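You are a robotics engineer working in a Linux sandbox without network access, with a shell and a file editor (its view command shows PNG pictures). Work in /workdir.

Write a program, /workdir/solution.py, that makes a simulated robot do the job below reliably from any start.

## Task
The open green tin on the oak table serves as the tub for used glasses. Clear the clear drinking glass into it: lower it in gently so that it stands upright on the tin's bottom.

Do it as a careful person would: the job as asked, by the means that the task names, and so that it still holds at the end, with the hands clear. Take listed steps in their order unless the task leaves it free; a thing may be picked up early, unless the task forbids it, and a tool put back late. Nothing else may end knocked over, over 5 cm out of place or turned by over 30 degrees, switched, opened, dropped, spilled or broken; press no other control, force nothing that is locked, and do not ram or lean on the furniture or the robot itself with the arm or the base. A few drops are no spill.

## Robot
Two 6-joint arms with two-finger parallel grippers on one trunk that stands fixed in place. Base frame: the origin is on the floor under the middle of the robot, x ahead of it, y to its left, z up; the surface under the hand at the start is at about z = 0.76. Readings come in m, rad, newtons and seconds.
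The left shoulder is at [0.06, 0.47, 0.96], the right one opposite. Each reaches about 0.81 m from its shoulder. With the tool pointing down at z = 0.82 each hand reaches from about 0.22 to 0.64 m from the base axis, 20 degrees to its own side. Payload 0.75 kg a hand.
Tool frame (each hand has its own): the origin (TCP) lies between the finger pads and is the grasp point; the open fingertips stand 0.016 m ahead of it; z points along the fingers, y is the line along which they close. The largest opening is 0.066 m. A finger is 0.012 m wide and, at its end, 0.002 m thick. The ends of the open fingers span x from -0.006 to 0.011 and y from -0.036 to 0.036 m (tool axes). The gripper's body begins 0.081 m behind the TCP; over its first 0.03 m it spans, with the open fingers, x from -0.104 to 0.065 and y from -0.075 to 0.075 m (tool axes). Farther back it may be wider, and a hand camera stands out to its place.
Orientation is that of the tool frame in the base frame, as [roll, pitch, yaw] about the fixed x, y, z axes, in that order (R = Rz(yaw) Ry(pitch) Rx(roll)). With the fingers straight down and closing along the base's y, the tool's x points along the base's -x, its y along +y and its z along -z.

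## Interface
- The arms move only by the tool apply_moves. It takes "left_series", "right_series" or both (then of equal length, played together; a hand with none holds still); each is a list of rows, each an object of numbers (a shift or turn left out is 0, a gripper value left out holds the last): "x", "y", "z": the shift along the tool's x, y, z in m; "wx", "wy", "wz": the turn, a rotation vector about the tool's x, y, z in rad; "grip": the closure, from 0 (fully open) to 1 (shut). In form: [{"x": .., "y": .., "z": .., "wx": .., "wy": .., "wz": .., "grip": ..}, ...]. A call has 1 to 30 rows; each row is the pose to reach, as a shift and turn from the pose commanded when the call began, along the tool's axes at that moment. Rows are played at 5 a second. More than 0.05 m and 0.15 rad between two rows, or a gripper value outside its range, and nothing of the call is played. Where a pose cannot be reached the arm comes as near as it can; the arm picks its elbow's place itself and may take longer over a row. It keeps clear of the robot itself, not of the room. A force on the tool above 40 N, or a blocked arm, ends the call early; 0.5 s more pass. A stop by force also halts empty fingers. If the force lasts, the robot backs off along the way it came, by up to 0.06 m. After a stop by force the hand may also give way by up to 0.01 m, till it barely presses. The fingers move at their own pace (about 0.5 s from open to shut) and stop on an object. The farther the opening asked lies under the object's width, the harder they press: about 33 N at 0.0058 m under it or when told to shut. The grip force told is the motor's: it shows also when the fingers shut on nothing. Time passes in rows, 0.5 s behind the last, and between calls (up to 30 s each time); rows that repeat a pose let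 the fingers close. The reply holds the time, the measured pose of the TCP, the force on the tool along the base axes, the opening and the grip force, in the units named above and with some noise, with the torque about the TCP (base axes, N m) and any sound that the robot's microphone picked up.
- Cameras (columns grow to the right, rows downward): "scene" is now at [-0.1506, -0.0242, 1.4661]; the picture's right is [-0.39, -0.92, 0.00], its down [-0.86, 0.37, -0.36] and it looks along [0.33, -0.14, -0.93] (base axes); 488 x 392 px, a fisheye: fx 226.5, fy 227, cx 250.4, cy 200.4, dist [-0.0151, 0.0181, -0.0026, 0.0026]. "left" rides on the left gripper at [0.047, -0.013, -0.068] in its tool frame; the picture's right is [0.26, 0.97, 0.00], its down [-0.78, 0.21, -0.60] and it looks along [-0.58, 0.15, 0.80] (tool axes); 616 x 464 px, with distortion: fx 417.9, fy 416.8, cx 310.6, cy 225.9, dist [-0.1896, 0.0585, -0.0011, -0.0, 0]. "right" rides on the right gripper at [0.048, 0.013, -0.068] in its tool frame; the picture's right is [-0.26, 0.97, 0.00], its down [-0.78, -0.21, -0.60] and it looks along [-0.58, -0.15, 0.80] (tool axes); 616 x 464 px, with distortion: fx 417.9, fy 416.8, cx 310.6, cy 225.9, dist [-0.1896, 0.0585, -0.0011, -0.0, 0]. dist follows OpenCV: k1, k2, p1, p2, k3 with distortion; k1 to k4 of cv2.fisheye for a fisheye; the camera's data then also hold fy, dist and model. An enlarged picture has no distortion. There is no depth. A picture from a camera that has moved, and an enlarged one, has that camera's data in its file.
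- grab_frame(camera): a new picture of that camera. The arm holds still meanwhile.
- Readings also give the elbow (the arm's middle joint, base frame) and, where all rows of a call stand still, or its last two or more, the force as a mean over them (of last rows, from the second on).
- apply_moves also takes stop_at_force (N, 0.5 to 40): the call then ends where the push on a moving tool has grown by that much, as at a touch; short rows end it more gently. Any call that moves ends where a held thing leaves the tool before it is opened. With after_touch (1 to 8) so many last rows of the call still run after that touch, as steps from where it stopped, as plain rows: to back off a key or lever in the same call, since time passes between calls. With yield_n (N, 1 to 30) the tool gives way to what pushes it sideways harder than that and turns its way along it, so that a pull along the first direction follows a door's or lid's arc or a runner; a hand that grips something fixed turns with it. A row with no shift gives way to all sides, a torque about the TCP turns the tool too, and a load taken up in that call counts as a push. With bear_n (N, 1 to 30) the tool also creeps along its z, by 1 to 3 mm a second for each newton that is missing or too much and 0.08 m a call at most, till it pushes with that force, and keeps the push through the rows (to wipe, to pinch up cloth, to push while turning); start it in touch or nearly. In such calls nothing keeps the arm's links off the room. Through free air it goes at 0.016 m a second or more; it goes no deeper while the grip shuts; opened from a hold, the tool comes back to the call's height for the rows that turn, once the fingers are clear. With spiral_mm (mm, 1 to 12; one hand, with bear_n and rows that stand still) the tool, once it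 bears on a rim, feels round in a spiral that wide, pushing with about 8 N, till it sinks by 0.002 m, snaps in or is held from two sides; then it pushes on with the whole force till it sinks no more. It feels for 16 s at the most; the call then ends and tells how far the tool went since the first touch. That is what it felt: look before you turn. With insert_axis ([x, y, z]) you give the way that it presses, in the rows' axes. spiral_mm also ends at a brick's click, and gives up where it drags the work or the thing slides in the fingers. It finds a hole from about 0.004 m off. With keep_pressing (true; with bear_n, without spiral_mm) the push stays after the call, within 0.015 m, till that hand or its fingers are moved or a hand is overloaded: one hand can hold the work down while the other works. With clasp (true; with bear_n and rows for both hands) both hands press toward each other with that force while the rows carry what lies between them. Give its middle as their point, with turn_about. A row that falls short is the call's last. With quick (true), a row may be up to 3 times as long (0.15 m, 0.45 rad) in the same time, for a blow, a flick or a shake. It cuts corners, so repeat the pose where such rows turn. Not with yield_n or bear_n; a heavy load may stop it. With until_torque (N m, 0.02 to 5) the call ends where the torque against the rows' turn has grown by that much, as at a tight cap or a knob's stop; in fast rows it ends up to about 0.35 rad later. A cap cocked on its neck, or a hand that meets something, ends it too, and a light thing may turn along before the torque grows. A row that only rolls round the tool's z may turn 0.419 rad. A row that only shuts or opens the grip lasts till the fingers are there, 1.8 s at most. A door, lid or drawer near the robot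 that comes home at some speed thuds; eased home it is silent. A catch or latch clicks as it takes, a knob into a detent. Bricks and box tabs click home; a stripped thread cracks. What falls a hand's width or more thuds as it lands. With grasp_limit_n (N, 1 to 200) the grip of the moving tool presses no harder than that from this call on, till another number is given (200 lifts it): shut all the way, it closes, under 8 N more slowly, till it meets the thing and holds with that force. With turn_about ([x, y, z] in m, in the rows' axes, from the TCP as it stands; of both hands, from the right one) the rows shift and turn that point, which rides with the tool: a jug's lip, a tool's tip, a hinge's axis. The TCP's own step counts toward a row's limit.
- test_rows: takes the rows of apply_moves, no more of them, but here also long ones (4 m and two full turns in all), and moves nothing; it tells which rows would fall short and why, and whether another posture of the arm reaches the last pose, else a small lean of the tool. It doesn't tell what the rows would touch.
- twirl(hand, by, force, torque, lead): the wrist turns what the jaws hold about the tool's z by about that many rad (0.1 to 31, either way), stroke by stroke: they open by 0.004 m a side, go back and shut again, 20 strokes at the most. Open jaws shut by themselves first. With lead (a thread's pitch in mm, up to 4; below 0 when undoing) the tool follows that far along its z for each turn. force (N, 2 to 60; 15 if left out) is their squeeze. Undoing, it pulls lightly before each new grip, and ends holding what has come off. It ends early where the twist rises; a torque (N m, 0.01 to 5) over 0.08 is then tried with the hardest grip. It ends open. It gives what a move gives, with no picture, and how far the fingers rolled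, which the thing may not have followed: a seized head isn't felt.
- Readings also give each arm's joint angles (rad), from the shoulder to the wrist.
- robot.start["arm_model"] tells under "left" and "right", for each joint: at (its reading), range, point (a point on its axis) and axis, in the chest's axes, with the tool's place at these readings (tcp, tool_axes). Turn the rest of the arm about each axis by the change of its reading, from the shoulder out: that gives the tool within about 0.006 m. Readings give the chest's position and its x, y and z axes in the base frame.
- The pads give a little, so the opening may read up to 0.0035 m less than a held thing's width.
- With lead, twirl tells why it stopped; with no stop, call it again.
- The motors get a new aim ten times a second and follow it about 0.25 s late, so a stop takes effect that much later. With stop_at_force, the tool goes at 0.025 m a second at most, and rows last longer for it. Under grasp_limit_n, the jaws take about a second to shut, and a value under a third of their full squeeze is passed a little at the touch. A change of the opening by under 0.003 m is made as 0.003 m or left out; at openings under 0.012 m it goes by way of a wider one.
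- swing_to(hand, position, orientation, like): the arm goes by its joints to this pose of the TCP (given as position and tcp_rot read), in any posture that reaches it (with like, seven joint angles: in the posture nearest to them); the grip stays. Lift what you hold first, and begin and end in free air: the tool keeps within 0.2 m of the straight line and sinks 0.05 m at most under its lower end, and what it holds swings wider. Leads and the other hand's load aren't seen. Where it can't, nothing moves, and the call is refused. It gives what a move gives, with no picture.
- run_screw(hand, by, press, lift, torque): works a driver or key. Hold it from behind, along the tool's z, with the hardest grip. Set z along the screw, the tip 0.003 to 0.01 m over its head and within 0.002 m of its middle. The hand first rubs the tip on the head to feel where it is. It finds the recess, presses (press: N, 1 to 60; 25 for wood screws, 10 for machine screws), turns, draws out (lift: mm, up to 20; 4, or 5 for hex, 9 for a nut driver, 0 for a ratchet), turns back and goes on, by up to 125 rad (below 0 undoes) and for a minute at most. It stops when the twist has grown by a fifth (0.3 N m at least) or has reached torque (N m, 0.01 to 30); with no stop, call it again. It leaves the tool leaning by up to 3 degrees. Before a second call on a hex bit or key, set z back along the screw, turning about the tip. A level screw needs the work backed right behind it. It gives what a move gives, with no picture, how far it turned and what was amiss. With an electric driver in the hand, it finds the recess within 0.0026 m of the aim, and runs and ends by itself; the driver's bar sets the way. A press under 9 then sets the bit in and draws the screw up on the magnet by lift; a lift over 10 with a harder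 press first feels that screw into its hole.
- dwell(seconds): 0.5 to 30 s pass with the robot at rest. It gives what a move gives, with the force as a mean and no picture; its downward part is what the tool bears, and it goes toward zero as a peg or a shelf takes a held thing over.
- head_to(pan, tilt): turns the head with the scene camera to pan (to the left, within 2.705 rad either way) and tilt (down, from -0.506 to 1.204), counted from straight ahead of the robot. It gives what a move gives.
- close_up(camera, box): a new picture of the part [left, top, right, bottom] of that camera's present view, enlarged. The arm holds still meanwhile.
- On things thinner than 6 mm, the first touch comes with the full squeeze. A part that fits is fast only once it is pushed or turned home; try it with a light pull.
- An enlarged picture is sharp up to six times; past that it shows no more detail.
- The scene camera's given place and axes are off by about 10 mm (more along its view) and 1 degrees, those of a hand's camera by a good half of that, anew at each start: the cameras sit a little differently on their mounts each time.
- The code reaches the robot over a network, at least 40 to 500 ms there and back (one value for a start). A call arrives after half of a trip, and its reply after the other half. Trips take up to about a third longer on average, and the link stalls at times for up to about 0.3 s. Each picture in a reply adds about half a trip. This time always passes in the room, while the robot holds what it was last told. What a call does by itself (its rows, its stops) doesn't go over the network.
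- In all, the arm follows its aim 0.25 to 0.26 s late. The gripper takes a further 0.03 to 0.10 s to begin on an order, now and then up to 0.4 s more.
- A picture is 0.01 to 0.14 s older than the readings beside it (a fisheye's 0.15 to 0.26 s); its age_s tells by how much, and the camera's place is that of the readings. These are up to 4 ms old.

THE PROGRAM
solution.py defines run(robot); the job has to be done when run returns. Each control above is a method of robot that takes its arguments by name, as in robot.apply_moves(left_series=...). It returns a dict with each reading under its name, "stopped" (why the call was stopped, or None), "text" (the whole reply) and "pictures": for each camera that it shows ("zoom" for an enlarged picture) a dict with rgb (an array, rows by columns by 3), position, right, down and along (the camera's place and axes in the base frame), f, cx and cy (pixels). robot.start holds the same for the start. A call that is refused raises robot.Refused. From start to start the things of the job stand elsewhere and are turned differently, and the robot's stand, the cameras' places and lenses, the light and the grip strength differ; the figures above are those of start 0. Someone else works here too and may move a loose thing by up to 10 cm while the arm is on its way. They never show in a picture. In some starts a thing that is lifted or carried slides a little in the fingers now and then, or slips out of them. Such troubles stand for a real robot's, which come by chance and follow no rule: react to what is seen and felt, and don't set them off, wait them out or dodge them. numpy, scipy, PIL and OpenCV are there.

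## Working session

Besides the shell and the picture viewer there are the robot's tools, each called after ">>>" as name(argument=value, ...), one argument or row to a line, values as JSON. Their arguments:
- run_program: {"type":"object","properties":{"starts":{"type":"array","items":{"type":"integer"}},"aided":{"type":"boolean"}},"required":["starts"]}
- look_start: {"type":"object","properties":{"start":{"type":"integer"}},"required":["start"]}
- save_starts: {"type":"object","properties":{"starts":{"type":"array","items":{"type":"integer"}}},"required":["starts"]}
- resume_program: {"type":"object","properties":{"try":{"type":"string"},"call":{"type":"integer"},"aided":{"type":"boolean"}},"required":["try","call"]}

Start 0 reads:
time_s: 0.0
left_position: [0.368, 0.1989, 1.0308]
left_tcp_rot: [3.133, -0.009, 3.14]
left_contact_force: [-0.2, -0.1, 0.2]
left_moment: [-0.02, 0.03, 0.02]
left_finger_gap: 0.066
left_grip_force: 0.0
left_joint angles: [0.723, 0.183, 0.0, 1.433, 0.0, 1.539, 0.719]
left_elbow: [0.1451, 0.3951, 1.2441]
right_position: [0.3403, -0.0963, 1.0296]
right_tcp_rot: [-3.131, -0.011, -3.14]
right_contact_force: [-0.2, 1.5, 0.8]
right_moment: [0.05, -0.02, 0.02]
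right_finger_gap: 0.066
right_grip_force: 0.2
right_joint angles: [0.927, 0.396, 0.0, 1.124, 0.002, 1.637, 0.925]
right_elbow: [0.1621, -0.3339, 1.214]
chest position: [0.0001, -0.0001, 0.9601]
chest axes: [[1.0, 0.0, 0.0], [0.0, 1.0, 0.0], [0.0, 0.0, 1.0]]
head pan, tilt: [-0.405, 1.201]
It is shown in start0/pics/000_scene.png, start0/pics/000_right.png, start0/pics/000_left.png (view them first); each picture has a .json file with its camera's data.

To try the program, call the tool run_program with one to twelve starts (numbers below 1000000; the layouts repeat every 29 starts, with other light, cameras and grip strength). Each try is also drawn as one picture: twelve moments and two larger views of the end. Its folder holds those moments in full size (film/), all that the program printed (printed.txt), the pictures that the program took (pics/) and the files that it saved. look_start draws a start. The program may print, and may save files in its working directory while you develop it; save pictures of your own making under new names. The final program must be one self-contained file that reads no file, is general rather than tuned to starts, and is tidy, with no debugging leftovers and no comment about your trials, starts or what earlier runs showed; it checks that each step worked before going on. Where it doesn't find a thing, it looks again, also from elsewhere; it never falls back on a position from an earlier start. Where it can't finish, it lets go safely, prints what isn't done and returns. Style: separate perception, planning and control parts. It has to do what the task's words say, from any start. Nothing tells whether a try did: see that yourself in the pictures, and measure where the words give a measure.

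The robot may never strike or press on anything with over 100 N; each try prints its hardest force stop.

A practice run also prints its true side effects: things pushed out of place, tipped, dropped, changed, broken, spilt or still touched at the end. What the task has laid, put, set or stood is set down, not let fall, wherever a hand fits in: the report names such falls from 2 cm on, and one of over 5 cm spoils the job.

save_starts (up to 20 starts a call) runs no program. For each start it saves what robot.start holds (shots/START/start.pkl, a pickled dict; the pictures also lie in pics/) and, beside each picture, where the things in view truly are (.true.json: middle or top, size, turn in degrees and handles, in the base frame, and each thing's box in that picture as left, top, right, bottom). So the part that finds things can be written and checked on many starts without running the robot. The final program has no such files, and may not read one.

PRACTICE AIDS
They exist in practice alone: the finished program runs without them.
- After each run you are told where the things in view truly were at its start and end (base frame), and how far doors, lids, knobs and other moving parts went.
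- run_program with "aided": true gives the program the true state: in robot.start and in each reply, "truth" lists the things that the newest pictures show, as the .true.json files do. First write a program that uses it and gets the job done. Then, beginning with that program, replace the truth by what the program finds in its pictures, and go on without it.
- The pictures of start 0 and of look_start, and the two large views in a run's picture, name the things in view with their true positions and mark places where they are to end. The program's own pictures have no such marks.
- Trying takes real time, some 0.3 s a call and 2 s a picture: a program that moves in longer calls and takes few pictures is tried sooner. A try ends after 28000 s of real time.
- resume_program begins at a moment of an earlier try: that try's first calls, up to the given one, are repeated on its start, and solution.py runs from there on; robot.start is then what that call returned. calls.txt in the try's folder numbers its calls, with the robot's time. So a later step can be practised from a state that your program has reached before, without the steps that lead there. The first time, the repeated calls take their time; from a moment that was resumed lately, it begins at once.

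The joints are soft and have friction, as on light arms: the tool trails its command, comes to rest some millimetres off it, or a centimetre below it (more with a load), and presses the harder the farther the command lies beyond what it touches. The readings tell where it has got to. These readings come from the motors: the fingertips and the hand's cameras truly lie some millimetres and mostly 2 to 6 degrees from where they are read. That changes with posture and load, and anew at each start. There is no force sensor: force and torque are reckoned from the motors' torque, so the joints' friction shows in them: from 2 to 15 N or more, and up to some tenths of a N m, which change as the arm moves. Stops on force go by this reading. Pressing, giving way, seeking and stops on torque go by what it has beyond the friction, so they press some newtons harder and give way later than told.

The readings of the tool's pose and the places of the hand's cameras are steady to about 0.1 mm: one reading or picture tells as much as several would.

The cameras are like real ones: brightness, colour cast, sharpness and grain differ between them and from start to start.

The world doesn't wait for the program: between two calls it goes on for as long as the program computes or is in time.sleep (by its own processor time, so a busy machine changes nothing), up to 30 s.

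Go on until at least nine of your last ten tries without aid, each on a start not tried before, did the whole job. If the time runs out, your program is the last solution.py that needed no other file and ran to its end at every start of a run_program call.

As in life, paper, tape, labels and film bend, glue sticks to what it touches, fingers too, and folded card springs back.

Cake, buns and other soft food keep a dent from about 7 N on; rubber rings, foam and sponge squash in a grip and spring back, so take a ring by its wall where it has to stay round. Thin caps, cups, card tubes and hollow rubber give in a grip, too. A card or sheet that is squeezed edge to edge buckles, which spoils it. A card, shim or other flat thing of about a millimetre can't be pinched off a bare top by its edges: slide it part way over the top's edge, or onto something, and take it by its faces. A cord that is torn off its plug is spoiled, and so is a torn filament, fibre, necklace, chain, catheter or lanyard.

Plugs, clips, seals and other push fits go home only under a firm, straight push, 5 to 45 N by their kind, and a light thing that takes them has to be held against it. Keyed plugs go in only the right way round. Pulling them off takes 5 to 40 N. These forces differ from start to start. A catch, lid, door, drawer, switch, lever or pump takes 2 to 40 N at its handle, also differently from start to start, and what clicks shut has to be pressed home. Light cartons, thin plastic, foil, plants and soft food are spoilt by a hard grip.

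```bash
cd /workdir; ls -laR . | head -50; cat start0/pics/*.json; nproc; free -g; python3 -c "import cv2, numpy, scipy; print(cv2.__version__, numpy.__version__, scipy.__version__)"; pip list 2>/dev/null
```

```text
.:
total 16
drwxr-xr-x  4 agent agent 4096 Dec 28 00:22 .
drwxr-xr-x 22 root  root  4096 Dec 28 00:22 ..
drwxr-xr-x  2 agent agent 4096 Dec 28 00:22 pics
drwxr-xr-x  3 agent agent 4096 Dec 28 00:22 start0

./pics:
total 8
drwxr-xr-x 2 agent agent 4096 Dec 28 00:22 .
drwxr-xr-x 4 agent agent 4096 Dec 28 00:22 ..

./start0:
total 12
drwxr-xr-x 3 agent agent 4096 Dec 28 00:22 .
drwxr-xr-x 4 agent agent 4096 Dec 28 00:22 ..
drwxr-xr-x 2 agent agent 4096 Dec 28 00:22 pics

./start0/pics:
total 1044
drwxr-xr-x 2 agent agent   4096 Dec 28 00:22 .
drwxr-xr-x 3 agent agent   4096 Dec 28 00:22 ..
-rw-r--r-- 1 agent agent    274 Jan  1  1970 000_left.json
-rw-r--r-- 1 agent agent 416864 Jan  1  1970 000_left.png
-rw-r--r-- 1 agent agent    277 Jan  1  1970 000_right.json
-rw-r--r-- 1 agent agent 355283 Jan  1  1970 000_right.png
-rw-r--r-- 1 agent agent    277 Jan  1  1970 000_scene.json
-rw-r--r-- 1 agent agent 271080 Jan  1  1970 000_scene.png
{"position": [0.3208, 0.1858, 1.0984], "right": [-0.2529, 0.9675, 0.0109], "down": [0.7826, 0.198, 0.5902], "along": [0.5688, 0.1578, -0.8071], "f": 417.9, "cx": 310.6, "cy": 225.9, "fy": 416.8, "dist": [-0.1896, 0.0585, -0.0011, -0.0, 0], "model": "radial", "age_s": 0.108}{"position": [0.2929, -0.0831, 1.0977], "right": [0.2564, 0.9665, -0.0136], "down": [0.7821, -0.1991, 0.5905], "along": [0.568, -0.1621, -0.8069], "f": 417.9, "cx": 310.6, "cy": 225.9, "fy": 416.8, "dist": [-0.1896, 0.0585, -0.0011, -0.0, 0], "model": "radial", "age_s": 0.086}{"position": [-0.1506, -0.0242, 1.4661], "right": [-0.3937, -0.9192, 0.0], "down":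 [-0.8568, 0.3669, -0.3624], "along": [0.3331, -0.1427, -0.932], "f": 226.5, "cx": 250.4, "cy": 200.4, "fy": 227.0, "dist": [-0.0151, 0.0181, -0.0026, 0.0026], "model": "fisheye", "age_s": 0.209}2
               total        used        free      shared  buff/cache   available
Mem:               3           0           3           0           0           3
Swap:              0           0           0
4.12.0 2.3.5 1.16.1
```

View /workdir/start0/pics/000_scene.png

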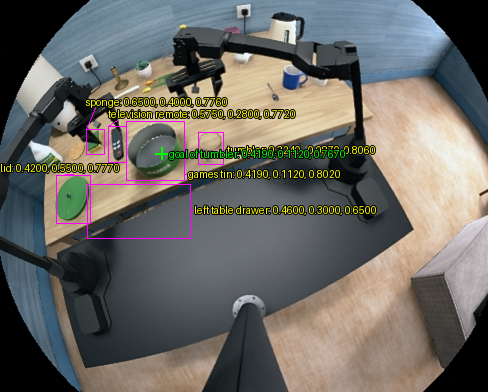

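View /workdir/start0/pics/000_right.png

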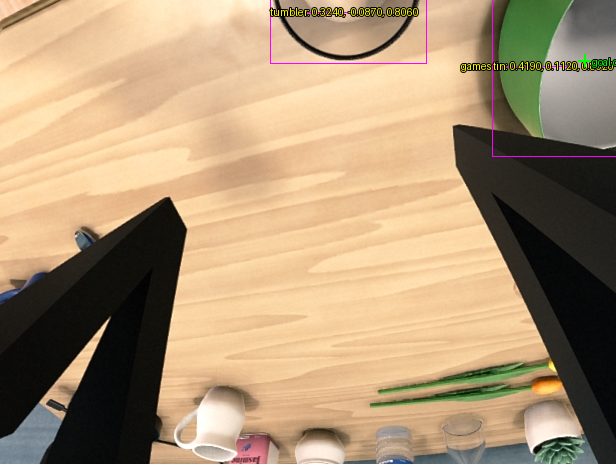

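View /workdir/start0/pics/000_left.png

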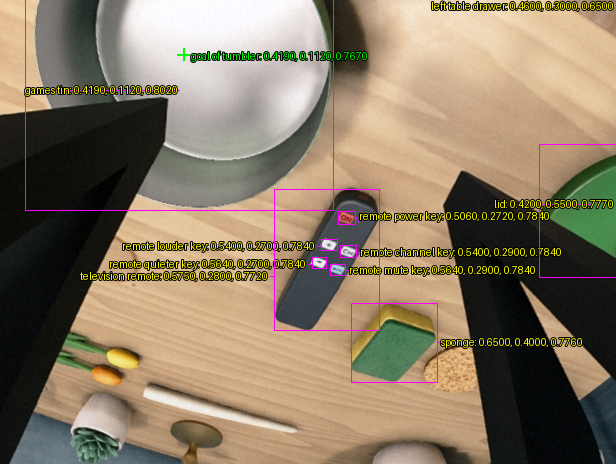

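>>> save_starts(
  starts=[0,1,2,3,4,5,6,7,8,9,10,11,12,13,14,15,16,17,18,19],
)

```text
shots/0: start.pkl, pics/000_scene.true.json, pics/000_right.true.json, pics/000_left.true.json
shots/1: start.pkl, pics/000_scene.true.json, pics/000_right.true.json, pics/000_left.true.json
shots/2: start.pkl, pics/000_scene.true.json, pics/000_right.true.json, pics/000_left.true.json
shots/3: start.pkl, pics/000_scene.true.json, pics/000_right.true.json, pics/000_left.true.json
shots/4: start.pkl, pics/000_scene.true.json, pics/000_right.true.json, pics/000_left.true.json
shots/5: start.pkl, pics/000_scene.true.json, pics/000_right.true.json, pics/000_left.true.json
shots/6: start.pkl, pics/000_scene.true.json, pics/000_right.true.json, pics/000_left.true.json
shots/7: start.pkl, pics/000_scene.true.json, pics/000_right.true.json, pics/000_left.true.json
shots/8: start.pkl, pics/000_scene.true.json, pics/000_right.true.json, pics/000_left.true.json
shots/9: start.pkl, pics/000_scene.true.json, pics/000_right.true.json, pics/000_left.true.json
shots/10: start.pkl, pics/000_scene.true.json, pics/000_right.true.json, pics/000_left.true.json
shots/11: start.pkl, pics/000_scene.true.json, pics/000_right.true.json, pics/000_left.true.json
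shots/12: start.pkl, pics/000_scene.true.json, pics/000_right.true.json, pics/000_left.true.json
shots/13: start.pkl, pics/000_scene.true.json, pics/000_right.true.json, pics/000_left.true.json
shots/14: start.pkl, pics/000_scene.true.json, pics/000_right.true.json, pics/000_left.true.json
shots/15: start.pkl, pics/000_scene.true.json, pics/000_right.true.json, pics/000_left.true.json
shots/16: start.pkl, pics/000_scene.true.json, pics/000_right.true.json, pics/000_left.true.json
shots/17: start.pkl, pics/000_scene.true.json, pics/000_right.true.json, pics/000_left.true.json
shots/18: start.pkl, pics/000_scene.true.json, pics/000_right.true.json, pics/000_left.true.json
shots/19: start.pkl, pics/000_scene.true.json, pics/000_right.true.json, pics/000_left.true.json
```

```bash
cd /workdir; ls -R shots/0; cat shots/0/pics/000_scene.true.json; echo; python3 -c "
import pickle
s=pickle.load(open('shots/0/start.pkl','rb'))
for k,v in s.items():
    if k=='pictures':
        for c,p in v.items():
            print(c,{a:(b.shape if hasattr(b,'shape') and a=='rgb' else b) for a,b in p.items()})
    else: print(k,repr(v))
"
```

```text
shots/0:
pics
start.pkl

shots/0/pics:
000_left.json
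000_left.png
000_left.true.json
000_right.json
000_right.png
000_right.true.json
000_scene.json
000_scene.png
000_scene.true.json
{"time_s": 0.0, "things": [{"name": "tumbler", "centre": [0.324, -0.087, 0.806], "size": [0.08, 0.078, 0.092], "yaw": 30.0, "tilt": 0, "foot_top_z": [0.76, 0.852], "box": [198, 132, 223, 164]}, {"name": "games tin", "centre": [0.419, 0.112, 0.802], "size": [0.196, 0.196, 0.085], "yaw": -92.0, "tilt": 0, "foot_top_z": [0.76, 0.845], "box": [126, 121, 184, 180]}, {"name": "remote power key", "centre": [0.506, 0.272, 0.784], "handles": [[0.506, 0.272, 0.786]], "moves": "slides", "axis": [0.0, 0.0, -1.0], "now": -0.0, "shut_open": [0.0, 0.002]}, {"name": "remote louder key", "centre": [0.54, 0.27, 0.784], "handles": [[0.54, 0.27, 0.786]], "moves": "slides", "axis": [0.0, 0.0, -1.0], "now": -0.0, "shut_open": [0.0, 0.002]}, {"name": "remote channel key", "centre": [0.54, 0.29, 0.784], "handles": [[0.54, 0.29, 0.786]], "moves": "slides", "axis": [0.0, 0.0, -1.0], "now": -0.0, "shut_open": [0.0, 0.002]}, {"name": "remote quieter key", "centre": [0.564, 0.27, 0.784], "handles": [[0.564, 0.27, 0.786]], "moves": "slides", "axis": [0.0, 0.0, -1.0], "now": -0.0, "shut_open": [0.0, 0.002]}, {"name": "remote mute key", "centre": [0.564, 0.29, 0.784], "handles": [[0.564, 0.29, 0.786]], "moves": "slides", "axis": [0.0, 0.0, -1.0], "now": -0.0, "shut_open": [0.0, 0.002]}, {"name": "television remote", "centre": [0.575, 0.28, 0.772], "size": [0.178, 0.048, 0.024], "yaw": 180.0, "tilt": 0, "foot_top_z": [0.76, 0.784], "box": [108, 126, 126, 162]}, {"name": "left table drawer", "centre": [0.46, 0.3, 0.65], "handles": [[0.26, 0.3, 0.667]], "moves": "slides", "axis": [-1.0, 0.0, 0.0], "now": 0.0, "shut_open": [0.0, 0.33], "box": [87, 184, 190, 238]}, {"name": "sponge",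 "centre": [0.65, 0.4, 0.776], "corners": [[0.605, 0.43, 0.789], [0.605, 0.37, 0.763], [0.695, 0.37, 0.763], [0.695, 0.43, 0.763]], "top_z": 0.792, "box": [86, 129, 104, 154]}, {"name": "lid", "centre": [0.42, 0.55, 0.777], "size": [0.202, 0.202, 0.034], "yaw": 90.0, "tilt": 0, "foot_top_z": [0.76, 0.794], "handles": [[0.42, 0.55, 0.789]], "box": [56, 175, 90, 223]}]}
stopped None
text 'time_s: 0.0\nleft_position: [0.368, 0.1989, 1.0308]\nleft_tcp_rot: [3.133, -0.009, 3.14]\nleft_contact_force: [-0.2, -0.1, 0.2]\nleft_moment: [-0.02, 0.03, 0.02]\nleft_finger_gap: 0.066\nleft_grip_force: 0.0\nleft_joint angles: [0.723, 0.183, 0.0, 1.433, 0.0, 1.539, 0.719]\nleft_elbow: [0.1451, 0.3951, 1.2441]\nright_position: [0.3403, -0.0963, 1.0296]\nright_tcp_rot: [-3.131, -0.011, -3.14]\nright_contact_force: [-0.2, 1.5, 0.8]\nright_moment: [0.05, -0.02, 0.02]\nright_finger_gap: 0.066\nright_grip_force: 0.2\nright_joint angles: [0.927, 0.396, 0.0, 1.124, 0.002, 1.637, 0.925]\nright_elbow: [0.1621, -0.3339, 1.214]\nchest position: [0.0001, -0.0001, 0.9601]\nchest axes: [[1.0, 0.0, 0.0], [0.0, 1.0, 0.0], [0.0, 0.0, 1.0]]\nhead pan, tilt: [-0.405, 1.201]'
time_s 0.0
left_position [0.368, 0.1989, 1.0308]
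left_tcp_rot [3.133, -0.009, 3.14]
left_contact_force [-0.2, -0.1, 0.2]
left_moment [-0.02, 0.03, 0.02]
left_finger_gap 0.066
left_grip_force 0.0
left_joint angles [0.723, 0.183, 0.0, 1.433, 0.0, 1.539, 0.719]
left_elbow [0.1451, 0.3951, 1.2441]
right_position [0.3403, -0.0963, 1.0296]
right_tcp_rot [-3.131, -0.011, -3.14]
right_contact_force [-0.2, 1.5, 0.8]
right_moment [0.05, -0.02, 0.02]
right_finger_gap 0.066
right_grip_force 0.2
right_joint angles [0.927, 0.396, 0.0, 1.124, 0.002, 1.637, 0.925]
right_elbow [0.1621, -0.3339, 1.214]
chest position [0.0001, -0.0001, 0.9601]
chest axes [[1.0, 0.0, 0.0], [0.0, 1.0, 0.0], [0.0, 0.0, 1.0]]
head pan, tilt [-0.405, 1.201]
scene {'position': array([-0.1506, -0.0242,  1.4661]), 'right': array([-0.3937, -0.9192,  0.    ]), 'down': array([-0.8568,  0.3669, -0.3624]), 'along': array([ 0.3331, -0.1427, -0.932 ]), 'f': 226.5, 'cx': 250.4, 'cy': 200.4, 'fy': 227.0, 'dist': array([-0.0151,  0.0181, -0.0026,  0.0026]), 'model': 'fisheye', 'age_s': 0.209, 'rgb': (392, 488, 3)}
right {'position': array([ 0.2929, -0.0831,  1.0977]), 'right': array([ 0.2564,  0.9665, -0.0136]), 'down': array([ 0.7821, -0.1991,  0.5905]), 'along': array([ 0.568 , -0.1621, -0.8069]), 'f': 417.9, 'cx': 310.6, 'cy': 225.9, 'fy': 416.8, 'dist': array([-0.1896,  0.0585, -0.0011, -0.    ,  0.    ]), 'model': 'radial', 'age_s': 0.086, 'rgb': (464, 616, 3)}
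left {'position': array([0.3208, 0.1858, 1.0984]), 'right': array([-0.2529,  0.9675,  0.0109]), 'down': array([0.7826, 0.198 , 0.5902]), 'along': array([ 0.5688,  0.1578, -0.8071]), 'f': 417.9, 'cx': 310.6, 'cy': 225.9, 'fy': 416.8, 'dist': array([-0.1896,  0.0585, -0.0011, -0.    ,  0.    ]), 'model': 'radial', 'age_s': 0.108, 'rgb': (464, 616, 3)}
arm_model {'left': {'at': [0.72187, 0.18378, 0.0, 1.43239, 0.0, 1.53921, 0.71942], 'range': [[-3.05433, 3.05433], [-1.81514, 1.22173], [0.0, 0.0], [0.03491, 3.10669], [-3.05433, 3.05433], [-1.8326, 2.19911], [-3.05433, 3.05433]], 'point': [[0.06, 0.47, -0.0481], [0.06, 0.47, 0.0], [0.06, 0.47, 0.0], [0.1451, 0.3951, 0.2841], [0.2951, 0.2631, 0.275], [0.37, 0.1971, 0.2705], [0.369, 0.198, 0.1657]], 'axis': [[0.0, 0.0, -1.0], [0.6608, 0.7506, 0.0], [0.0, 0.0, 0.0], [0.6608, 0.7506, 0.0], [-0.7498, 0.6601, 0.0453], [0.6608, 0.7506, -0.0001], [0.0103, -0.009, 0.9999]], 'slides': [False, False, False, False, False, False, False], 'tcp': [0.368, 0.1989, 0.0707], 'tool_axes': [[-1.0, 0.0016, 0.0096], [0.0017, 1.0, 0.009], [-0.0095, 0.009, -0.9999]]}, 'right': {'at': [0.92607, 0.39549, 0.0, 1.12382, 0.00227, 1.63782, 0.9245], 'range': [[-3.05433, 3.05433], [-1.81514, 1.22173], [0.0, 0.0], [0.03491, 3.10669], [-3.05433, 3.05433], [-1.8326, 2.19911], [-3.05433, 3.05433]], 'point': [[0.06, -0.47, -0.048], [0.06, -0.47, 0.0], [0.06, -0.47, 0.0], [0.1625, -0.3337, 0.2539], [0.2825, -0.1741, 0.2642], [0.3425, -0.0942, 0.2694], [0.3414, -0.0954, 0.1646]], 'axis': [[0.0, 0.0, 1.0], [-0.7993, 0.6009, 0.0], [0.0, 0.0, 0.0], [-0.7993, 0.6009, 0.0], [0.6001, 0.7982, 0.0515], [-0.7994, 0.6008, 0.0023], [-0.0111, -0.011, -0.9999]], 'slides': [False, False, False, False, False, False, False], 'tcp': [0.3404, -0.0964, 0.0696], 'tool_axes': [[-0.9999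, -0.001, 0.0103], [-0.0011, 0.9999, -0.011], [-0.0103, -0.011, -0.9999]]}}
```

>>> save_starts(
  starts=[20,21,22,23,24,25,26,27,28,29,30,31,32,33,34,35,36,37,38,39],
)

```text
shots/20: start.pkl, pics/000_scene.true.json, pics/000_right.true.json, pics/000_left.true.json
shots/21: start.pkl, pics/000_scene.true.json, pics/000_right.true.json, pics/000_left.true.json
shots/22: start.pkl, pics/000_scene.true.json, pics/000_right.true.json, pics/000_left.true.json
shots/23: start.pkl, pics/000_scene.true.json, pics/000_right.true.json, pics/000_left.true.json
shots/24: start.pkl, pics/000_scene.true.json, pics/000_right.true.json, pics/000_left.true.json
shots/25: start.pkl, pics/000_scene.true.json, pics/000_right.true.json, pics/000_left.true.json
shots/26: start.pkl, pics/000_scene.true.json, pics/000_right.true.json, pics/000_left.true.json
shots/27: start.pkl, pics/000_scene.true.json, pics/000_right.true.json, pics/000_left.true.json
shots/28: start.pkl, pics/000_scene.true.json, pics/000_right.true.json, pics/000_left.true.json
shots/29: start.pkl, pics/000_scene.true.json, pics/000_right.true.json, pics/000_left.true.json
shots/30: start.pkl, pics/000_scene.true.json, pics/000_right.true.json, pics/000_left.true.json
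shots/31: start.pkl, pics/000_scene.true.json, pics/000_right.true.json, pics/000_left.true.json
shots/32: start.pkl, pics/000_scene.true.json, pics/000_right.true.json, pics/000_left.true.json
shots/33: start.pkl, pics/000_scene.true.json, pics/000_right.true.json, pics/000_left.true.json
shots/34: start.pkl, pics/000_scene.true.json, pics/000_right.true.json, pics/000_left.true.json
shots/35: start.pkl, pics/000_scene.true.json, pics/000_right.true.json, pics/000_left.true.json
shots/36: start.pkl, pics/000_scene.true.json, pics/000_right.true.json, pics/000_left.true.json
shots/37: start.pkl, pics/000_scene.true.json, pics/000_right.true.json, pics/000_left.true.json
shots/38: start.pkl, pics/000_scene.true.json, pics/000_right.true.json, pics/000_left.true.json
shots/39: start.pkl, pics/000_scene.true.json, pics/000_right.true.json, pics/000_left.true.json
```

```bash
cd /workdir; cat > tab.py <<'E'
import pickle, json, glob, os
for i in sorted(int(x) for x in os.listdir('shots')):
    s=pickle.load(open(f'shots/{i}/start.pkl','rb'))
    th={}
    for c in ['scene','left','right']:
        for t in json.load(open(f'shots/{i}/pics/000_{c}.true.json'))['things']:
            th[t['name']]=t
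    g=th.get('tumbler',{}); t=th.get('games tin',{})
    print(i,'G',g.get('centre'),g.get('size'),g.get('yaw'),g.get('foot_top_z'),'T',t.get('centre'),t.get('size'),'L',s['left_position'],'R',s['right_position'],s['head pan, tilt'], [n for n in th if 'remote' not in n and n not in('tumbler','games tin')])
E
python3 tab.py
```

```text
0 G [0.324, -0.087, 0.806] [0.08, 0.078, 0.092] 30.0 [0.76, 0.852] T [0.419, 0.112, 0.802] [0.196, 0.196, 0.085] L [0.368, 0.1989, 1.0308] R [0.3403, -0.0963, 1.0296] [-0.405, 1.201] ['left table drawer', 'sponge', 'lid']
1 G [0.369, -0.14, 0.806] [0.08, 0.078, 0.092] 65.0 [0.76, 0.852] T [0.365, 0.073, 0.802] [0.196, 0.196, 0.085] L [0.3326, 0.1206, 1.0304] R [0.316, -0.1597, 1.1117] [0.309, 1.201] []
2 G [0.705, -0.156, 0.806] [0.08, 0.078, 0.092] 67.0 [0.76, 0.852] T [0.683, 0.189, 0.802] [0.196, 0.196, 0.085] L [0.354, 0.224, 1.0771] R [0.3504, -0.688, 1.0201] [-0.328, 0.794] []
3 G [0.343, -0.101, 0.806] [0.08, 0.078, 0.092] 2.0 [0.76, 0.852] T [0.408, 0.141, 0.802] [0.196, 0.196, 0.085] L [0.3384, 0.2453, 1.0763] R [0.2765, -0.0881, 1.0847] [0.108, 1.201] []
4 G [0.503, -0.138, 0.806] [0.08, 0.078, 0.092] 89.0 [0.76, 0.852] T [0.44, 0.14, 0.802] [0.196, 0.196, 0.085] L [0.3235, 0.1448, 1.0313] R [0.2843, -0.0579, 1.0883] [0.4, 0.991] []
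5 G [0.441, -0.165, 0.806] [0.08, 0.078, 0.092] 11.0 [0.76, 0.852] T [0.459, 0.137, 0.802] [0.196, 0.196, 0.085] L [0.3009, 0.1873, 1.1074] R [0.2655, -0.1153, 1.0944] [-0.133, 0.71] []
6 G [0.53, -0.152, 0.806] [0.08, 0.078, 0.092] -177.0 [0.76, 0.852] T [0.355, 0.044, 0.802] [0.196, 0.196, 0.085] L [0.2791, 0.0805, 1.0968] R [0.3243, -0.1419, 1.0305] [0.431, 0.979] []
7 G [0.412, -0.205, 0.806] [0.08, 0.078, 0.092] 41.0 [0.76, 0.852] T [0.379, 0.091, 0.802] [0.196, 0.196, 0.085] L [0.3268, 0.137, 1.0311] R [0.2679, -0.112, 1.0652] [0.251, 1.145] ['lid', 'sponge', 'coaster']
8 G [0.49, -0.137, 0.806] [0.08, 0.078, 0.092] -10.0 [0.76, 0.852] T [0.416, 0.081, 0.802] [0.196, 0.196, 0.085] L [0.32, 0.1526, 1.0308] R [0.3175, -0.1565, 1.0313] [0.262, 1.19] ['right table drawer', 'teaspoon']
9 G [0.439, -0.094, 0.806] [0.08, 0.078, 0.092] 50.0 [0.76, 0.852] T [0.459, 0.149, 0.802] [0.196, 0.196, 0.085] L [0.4, 0.2613, 1.0308] R [0.2777, -0.0845, 1.0912] [-0.007, 0.476] ['sponge']
10 G [0.299, -0.15, 0.806] [0.08, 0.078, 0.092] 57.0 [0.76, 0.852] T [0.425, 0.091, 0.802] [0.196, 0.196, 0.085] L [0.3326, 0.1216, 1.0305] R [0.2682, -0.1108, 1.0645] [-0.41, 1.201] []
11 G [0.447, -0.094, 0.806] [0.08, 0.078, 0.092] -1.0 [0.76, 0.852] T [0.338, 0.098, 0.802] [0.196, 0.196, 0.085] L [0.3076, 0.1752, 1.1011] R [0.3329, -0.1205, 1.031] [0.614, 1.073] ['teaspoon', 'mug']
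12 G [0.275, -0.166, 0.806] [0.08, 0.078, 0.092] -100.0 [0.76, 0.852] T [0.38, 0.084, 0.802] [0.196, 0.196, 0.085] L [0.3126, 0.1674, 1.0935] R [0.3118, -0.1678, 1.0536] [0.26, 1.121] ['teaspoon']
13 G [0.425, -0.175, 0.806] [0.08, 0.078, 0.092] 115.0 [0.76, 0.852] T [0.449, 0.076, 0.802] [0.196, 0.196, 0.085] L [0.3218, 0.1494, 1.0315] R [0.2672, -0.1133, 1.0811] [0.464, 0.817] []
14 G [0.656, -0.142, 0.806] [0.08, 0.078, 0.092] 3.0 [0.76, 0.852] T [0.681, 0.235, 0.802] [0.196, 0.196, 0.085] L [0.352, 0.2266, 1.0609] R [0.3644, -0.6724, 1.0795] [0.271, 0.571] []
15 G [0.675, -0.151, 0.806] [0.08, 0.078, 0.092] 40.0 [0.76, 0.852] T [0.681, 0.223, 0.802] [0.196, 0.196, 0.085] L [0.3488, 0.2312, 1.0867] R [0.3585, -0.6764, 1.0241] [0.346, 0.775] []
16 G [0.455, -0.692, 0.806] [0.08, 0.078, 0.092] -149.0 [0.76, 0.852] T [0.621, -0.446, 0.802] [0.196, 0.196, 0.085] L [0.2898, -0.0131, 1.0282] R [0.4097, -0.4358, 1.0834] [-0.555, 0.878] []
17 G [0.509, -0.225, 0.806] [0.08, 0.078, 0.092] 13.0 [0.76, 0.852] T [0.318, 0.058, 0.802] [0.196, 0.196, 0.085] L [0.3332, 0.1216, 1.0308] R [0.3687, -0.1968, 1.0309] [-0.269, 0.817] []
18 G [0.423, -0.165, 0.806] [0.08, 0.078, 0.092] 103.0 [0.76, 0.852] T [0.371, 0.129, 0.802] [0.196, 0.196, 0.085] L [0.3657, 0.2027, 1.031] R [0.2698, -0.107, 1.089] [0.264, 0.738] ['lid', 'sponge', 'coaster']
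19 G [0.386, -0.124, 0.806] [0.08, 0.078, 0.092] -7.0 [0.76, 0.852] T [0.469, 0.146, 0.802] [0.196, 0.196, 0.085] L [0.3124, 0.1661, 1.0909] R [0.3303, -0.1272, 1.0302] [0.34, 0.541] ['teaspoon']
20 G [0.38, -0.151, 0.806] [0.08, 0.078, 0.092] 99.0 [0.76, 0.852] T [0.419, 0.091, 0.802] [0.196, 0.196, 0.085] L [0.3692, 0.1965, 1.0314] R [0.3313, -0.1247, 1.0307] [-0.267, 0.78] ['left table drawer']
21 G [0.422, -0.108, 0.806] [0.08, 0.078, 0.092] -170.0 [0.76, 0.852] T [0.374, 0.066, 0.802] [0.196, 0.196, 0.085] L [0.3325, 0.1227, 1.0305] R [0.2662, -0.1145, 1.0975] [-0.307, 1.201] []
22 G [0.42, -0.075, 0.806] [0.08, 0.078, 0.092] -172.0 [0.76, 0.852] T [0.361, 0.146, 0.802] [0.196, 0.196, 0.085] L [0.3036, 0.1822, 1.0935] R [0.2798, -0.075, 1.094] [-0.253, 1.147] []
23 G [0.308, -0.175, 0.806] [0.08, 0.078, 0.092] 49.0 [0.76, 0.852] T [0.361, 0.072, 0.802] [0.196, 0.196, 0.085] L [0.3386, 0.1046, 1.0299] R [0.3142, -0.1632, 1.107] [0.063, 1.042] ['sponge']
24 G [0.641, 0.344, 0.806] [0.08, 0.078, 0.092] 49.0 [0.76, 0.852] T [0.542, 0.641, 0.802] [0.196, 0.196, 0.085] L [0.344, 0.41, 1.075] R [0.396, -0.4694, 1.0368] [0.396, 0.796] []
25 G [0.293, -0.212, 0.806] [0.08, 0.078, 0.092] 144.0 [0.76, 0.852] T [0.399, 0.012, 0.802] [0.196, 0.196, 0.085] L [0.3461, 0.0756, 1.0291] R [0.3145, -0.1641, 1.0892] [-0.009, 1.201] []
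26 G [0.391, -0.656, 0.806] [0.08, 0.078, 0.092] -100.0 [0.76, 0.852] T [0.612, -0.405, 0.802] [0.196, 0.196, 0.085] L [0.3965, 0.4703, 1.0753] R [0.347, -0.4032, 1.0802] [-0.995, 0.784] []
27 G [0.344, -0.122, 0.806] [0.08, 0.078, 0.092] 151.0 [0.76, 0.852] T [0.401, 0.115, 0.802] [0.196, 0.196, 0.085] L [0.2633, 0.1228, 1.0864] R [0.2665, -0.1141, 1.0989] [0.515, 1.148] ['teaspoon']
28 G [0.327, -0.083, 0.806] [0.08, 0.078, 0.092] -131.0 [0.76, 0.852] T [0.328, 0.12, 0.802] [0.196, 0.196, 0.085] L [0.3416, 0.2411, 1.0699] R [0.3439, -0.0849, 1.0305] [-0.429, 1.061] ['sponge', 'lid']
29 G [0.324, -0.087, 0.806] [0.08, 0.078, 0.092] 30.0 [0.76, 0.852] T [0.419, 0.112, 0.802] [0.196, 0.196, 0.085] L [0.3724, 0.2463, 1.0663] R [0.3372, -0.1077, 1.0298] [0.188, 0.826] ['lid', 'left table drawer', 'sponge']
30 G [0.369, -0.14, 0.806] [0.08, 0.078, 0.092] 65.0 [0.76, 0.852] T [0.365, 0.073, 0.802] [0.196, 0.196, 0.085] L [0.3208, 0.1484, 1.0312] R [0.338, -0.1049, 1.0302] [-0.342, 1.201] ['teaspoon']
31 G [0.705, -0.156, 0.806] [0.08, 0.078, 0.092] 67.0 [0.76, 0.852] T [0.683, 0.189, 0.802] [0.196, 0.196, 0.085] L [0.2985, 0.1919, 1.1315] R [0.351, -0.6878, 1.0202] [-0.054, 0.607] []
32 G [0.343, -0.101, 0.806] [0.08, 0.078, 0.092] 2.0 [0.76, 0.852] T [0.408, 0.141, 0.802] [0.196, 0.196, 0.085] L [0.3652, 0.2033, 1.0317] R [0.2752, -0.0919, 1.0694] [-0.035, 0.862] []
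33 G [0.503, -0.138, 0.806] [0.08, 0.078, 0.092] 89.0 [0.76, 0.852] T [0.44, 0.14, 0.802] [0.196, 0.196, 0.085] L [0.3229, 0.1455, 1.031] R [0.3424, -0.0904, 1.0306] [0.033, 0.782] ['teaspoon']
34 G [0.441, -0.165, 0.806] [0.08, 0.078, 0.092] 11.0 [0.76, 0.852] T [0.459, 0.137, 0.802] [0.196, 0.196, 0.085] L [0.2653, 0.1178, 1.075] R [0.2738, -0.0936, 1.081] [0.298, 0.833] []
35 G [0.53, -0.152, 0.806] [0.08, 0.078, 0.092] -177.0 [0.76, 0.852] T [0.355, 0.044, 0.802] [0.196, 0.196, 0.085] L [0.2723, 0.0998, 1.0665] R [0.3128, -0.7308, 1.0186] [-0.428, 1.201] ['mug']
36 G [0.412, -0.205, 0.806] [0.08, 0.078, 0.092] 41.0 [0.76, 0.852] T [0.379, 0.091, 0.802] [0.196, 0.196, 0.085] L [0.3296, 0.13, 1.031] R [0.2723, -0.1011, 1.0972] [-0.269, 0.642] ['lid', 'sponge', 'coaster']
37 G [0.49, -0.137, 0.806] [0.08, 0.078, 0.092] -10.0 [0.76, 0.852] T [0.416, 0.081, 0.802] [0.196, 0.196, 0.085] L [0.2607, 0.1279, 1.1042] R [0.2739, -0.0957, 1.083] [-0.278, 0.604] []
38 G [0.439, -0.094, 0.806] [0.08, 0.078, 0.092] 50.0 [0.76, 0.852] T [0.459, 0.149, 0.802] [0.196, 0.196, 0.085] L [0.3671, 0.2001, 1.0306] R [0.3458, -0.0752, 1.0292] [-0.082, 0.525] ['teaspoon']
39 G [0.299, -0.15, 0.806] [0.08, 0.078, 0.092] 57.0 [0.76, 0.852] T [0.425, 0.091, 0.802] [0.196, 0.196, 0.085] L [0.3323, 0.1235, 1.0304] R [0.3316, -0.1239, 1.0301] [0.283, 0.955] ['teaspoon']
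```

```bash
cd /workdir; mkdir -p view; cat > mont.py <<'E'
import pickle, cv2, numpy as np
for k in range(0,30,6):
    ims=[]
    for i in range(k,k+6):
        s=pickle.load(open(f'shots/{i}/start.pkl','rb'))
        im=s['pictures']['scene']['rgb'][:,:,::-1].copy()
        im=cv2.resize(im,(640,514),interpolation=cv2.INTER_CUBIC)
        cv2.putText(im,str(i),(5,25),0,0.9,(0,255,255),2)
        ims.append(im)
    cv2.imwrite(f'view/m{k}.png',np.vstack([np.hstack(ims[:3]),np.hstack(ims[3:])]))
E
python3 mont.py
```

```text
(no output)
```

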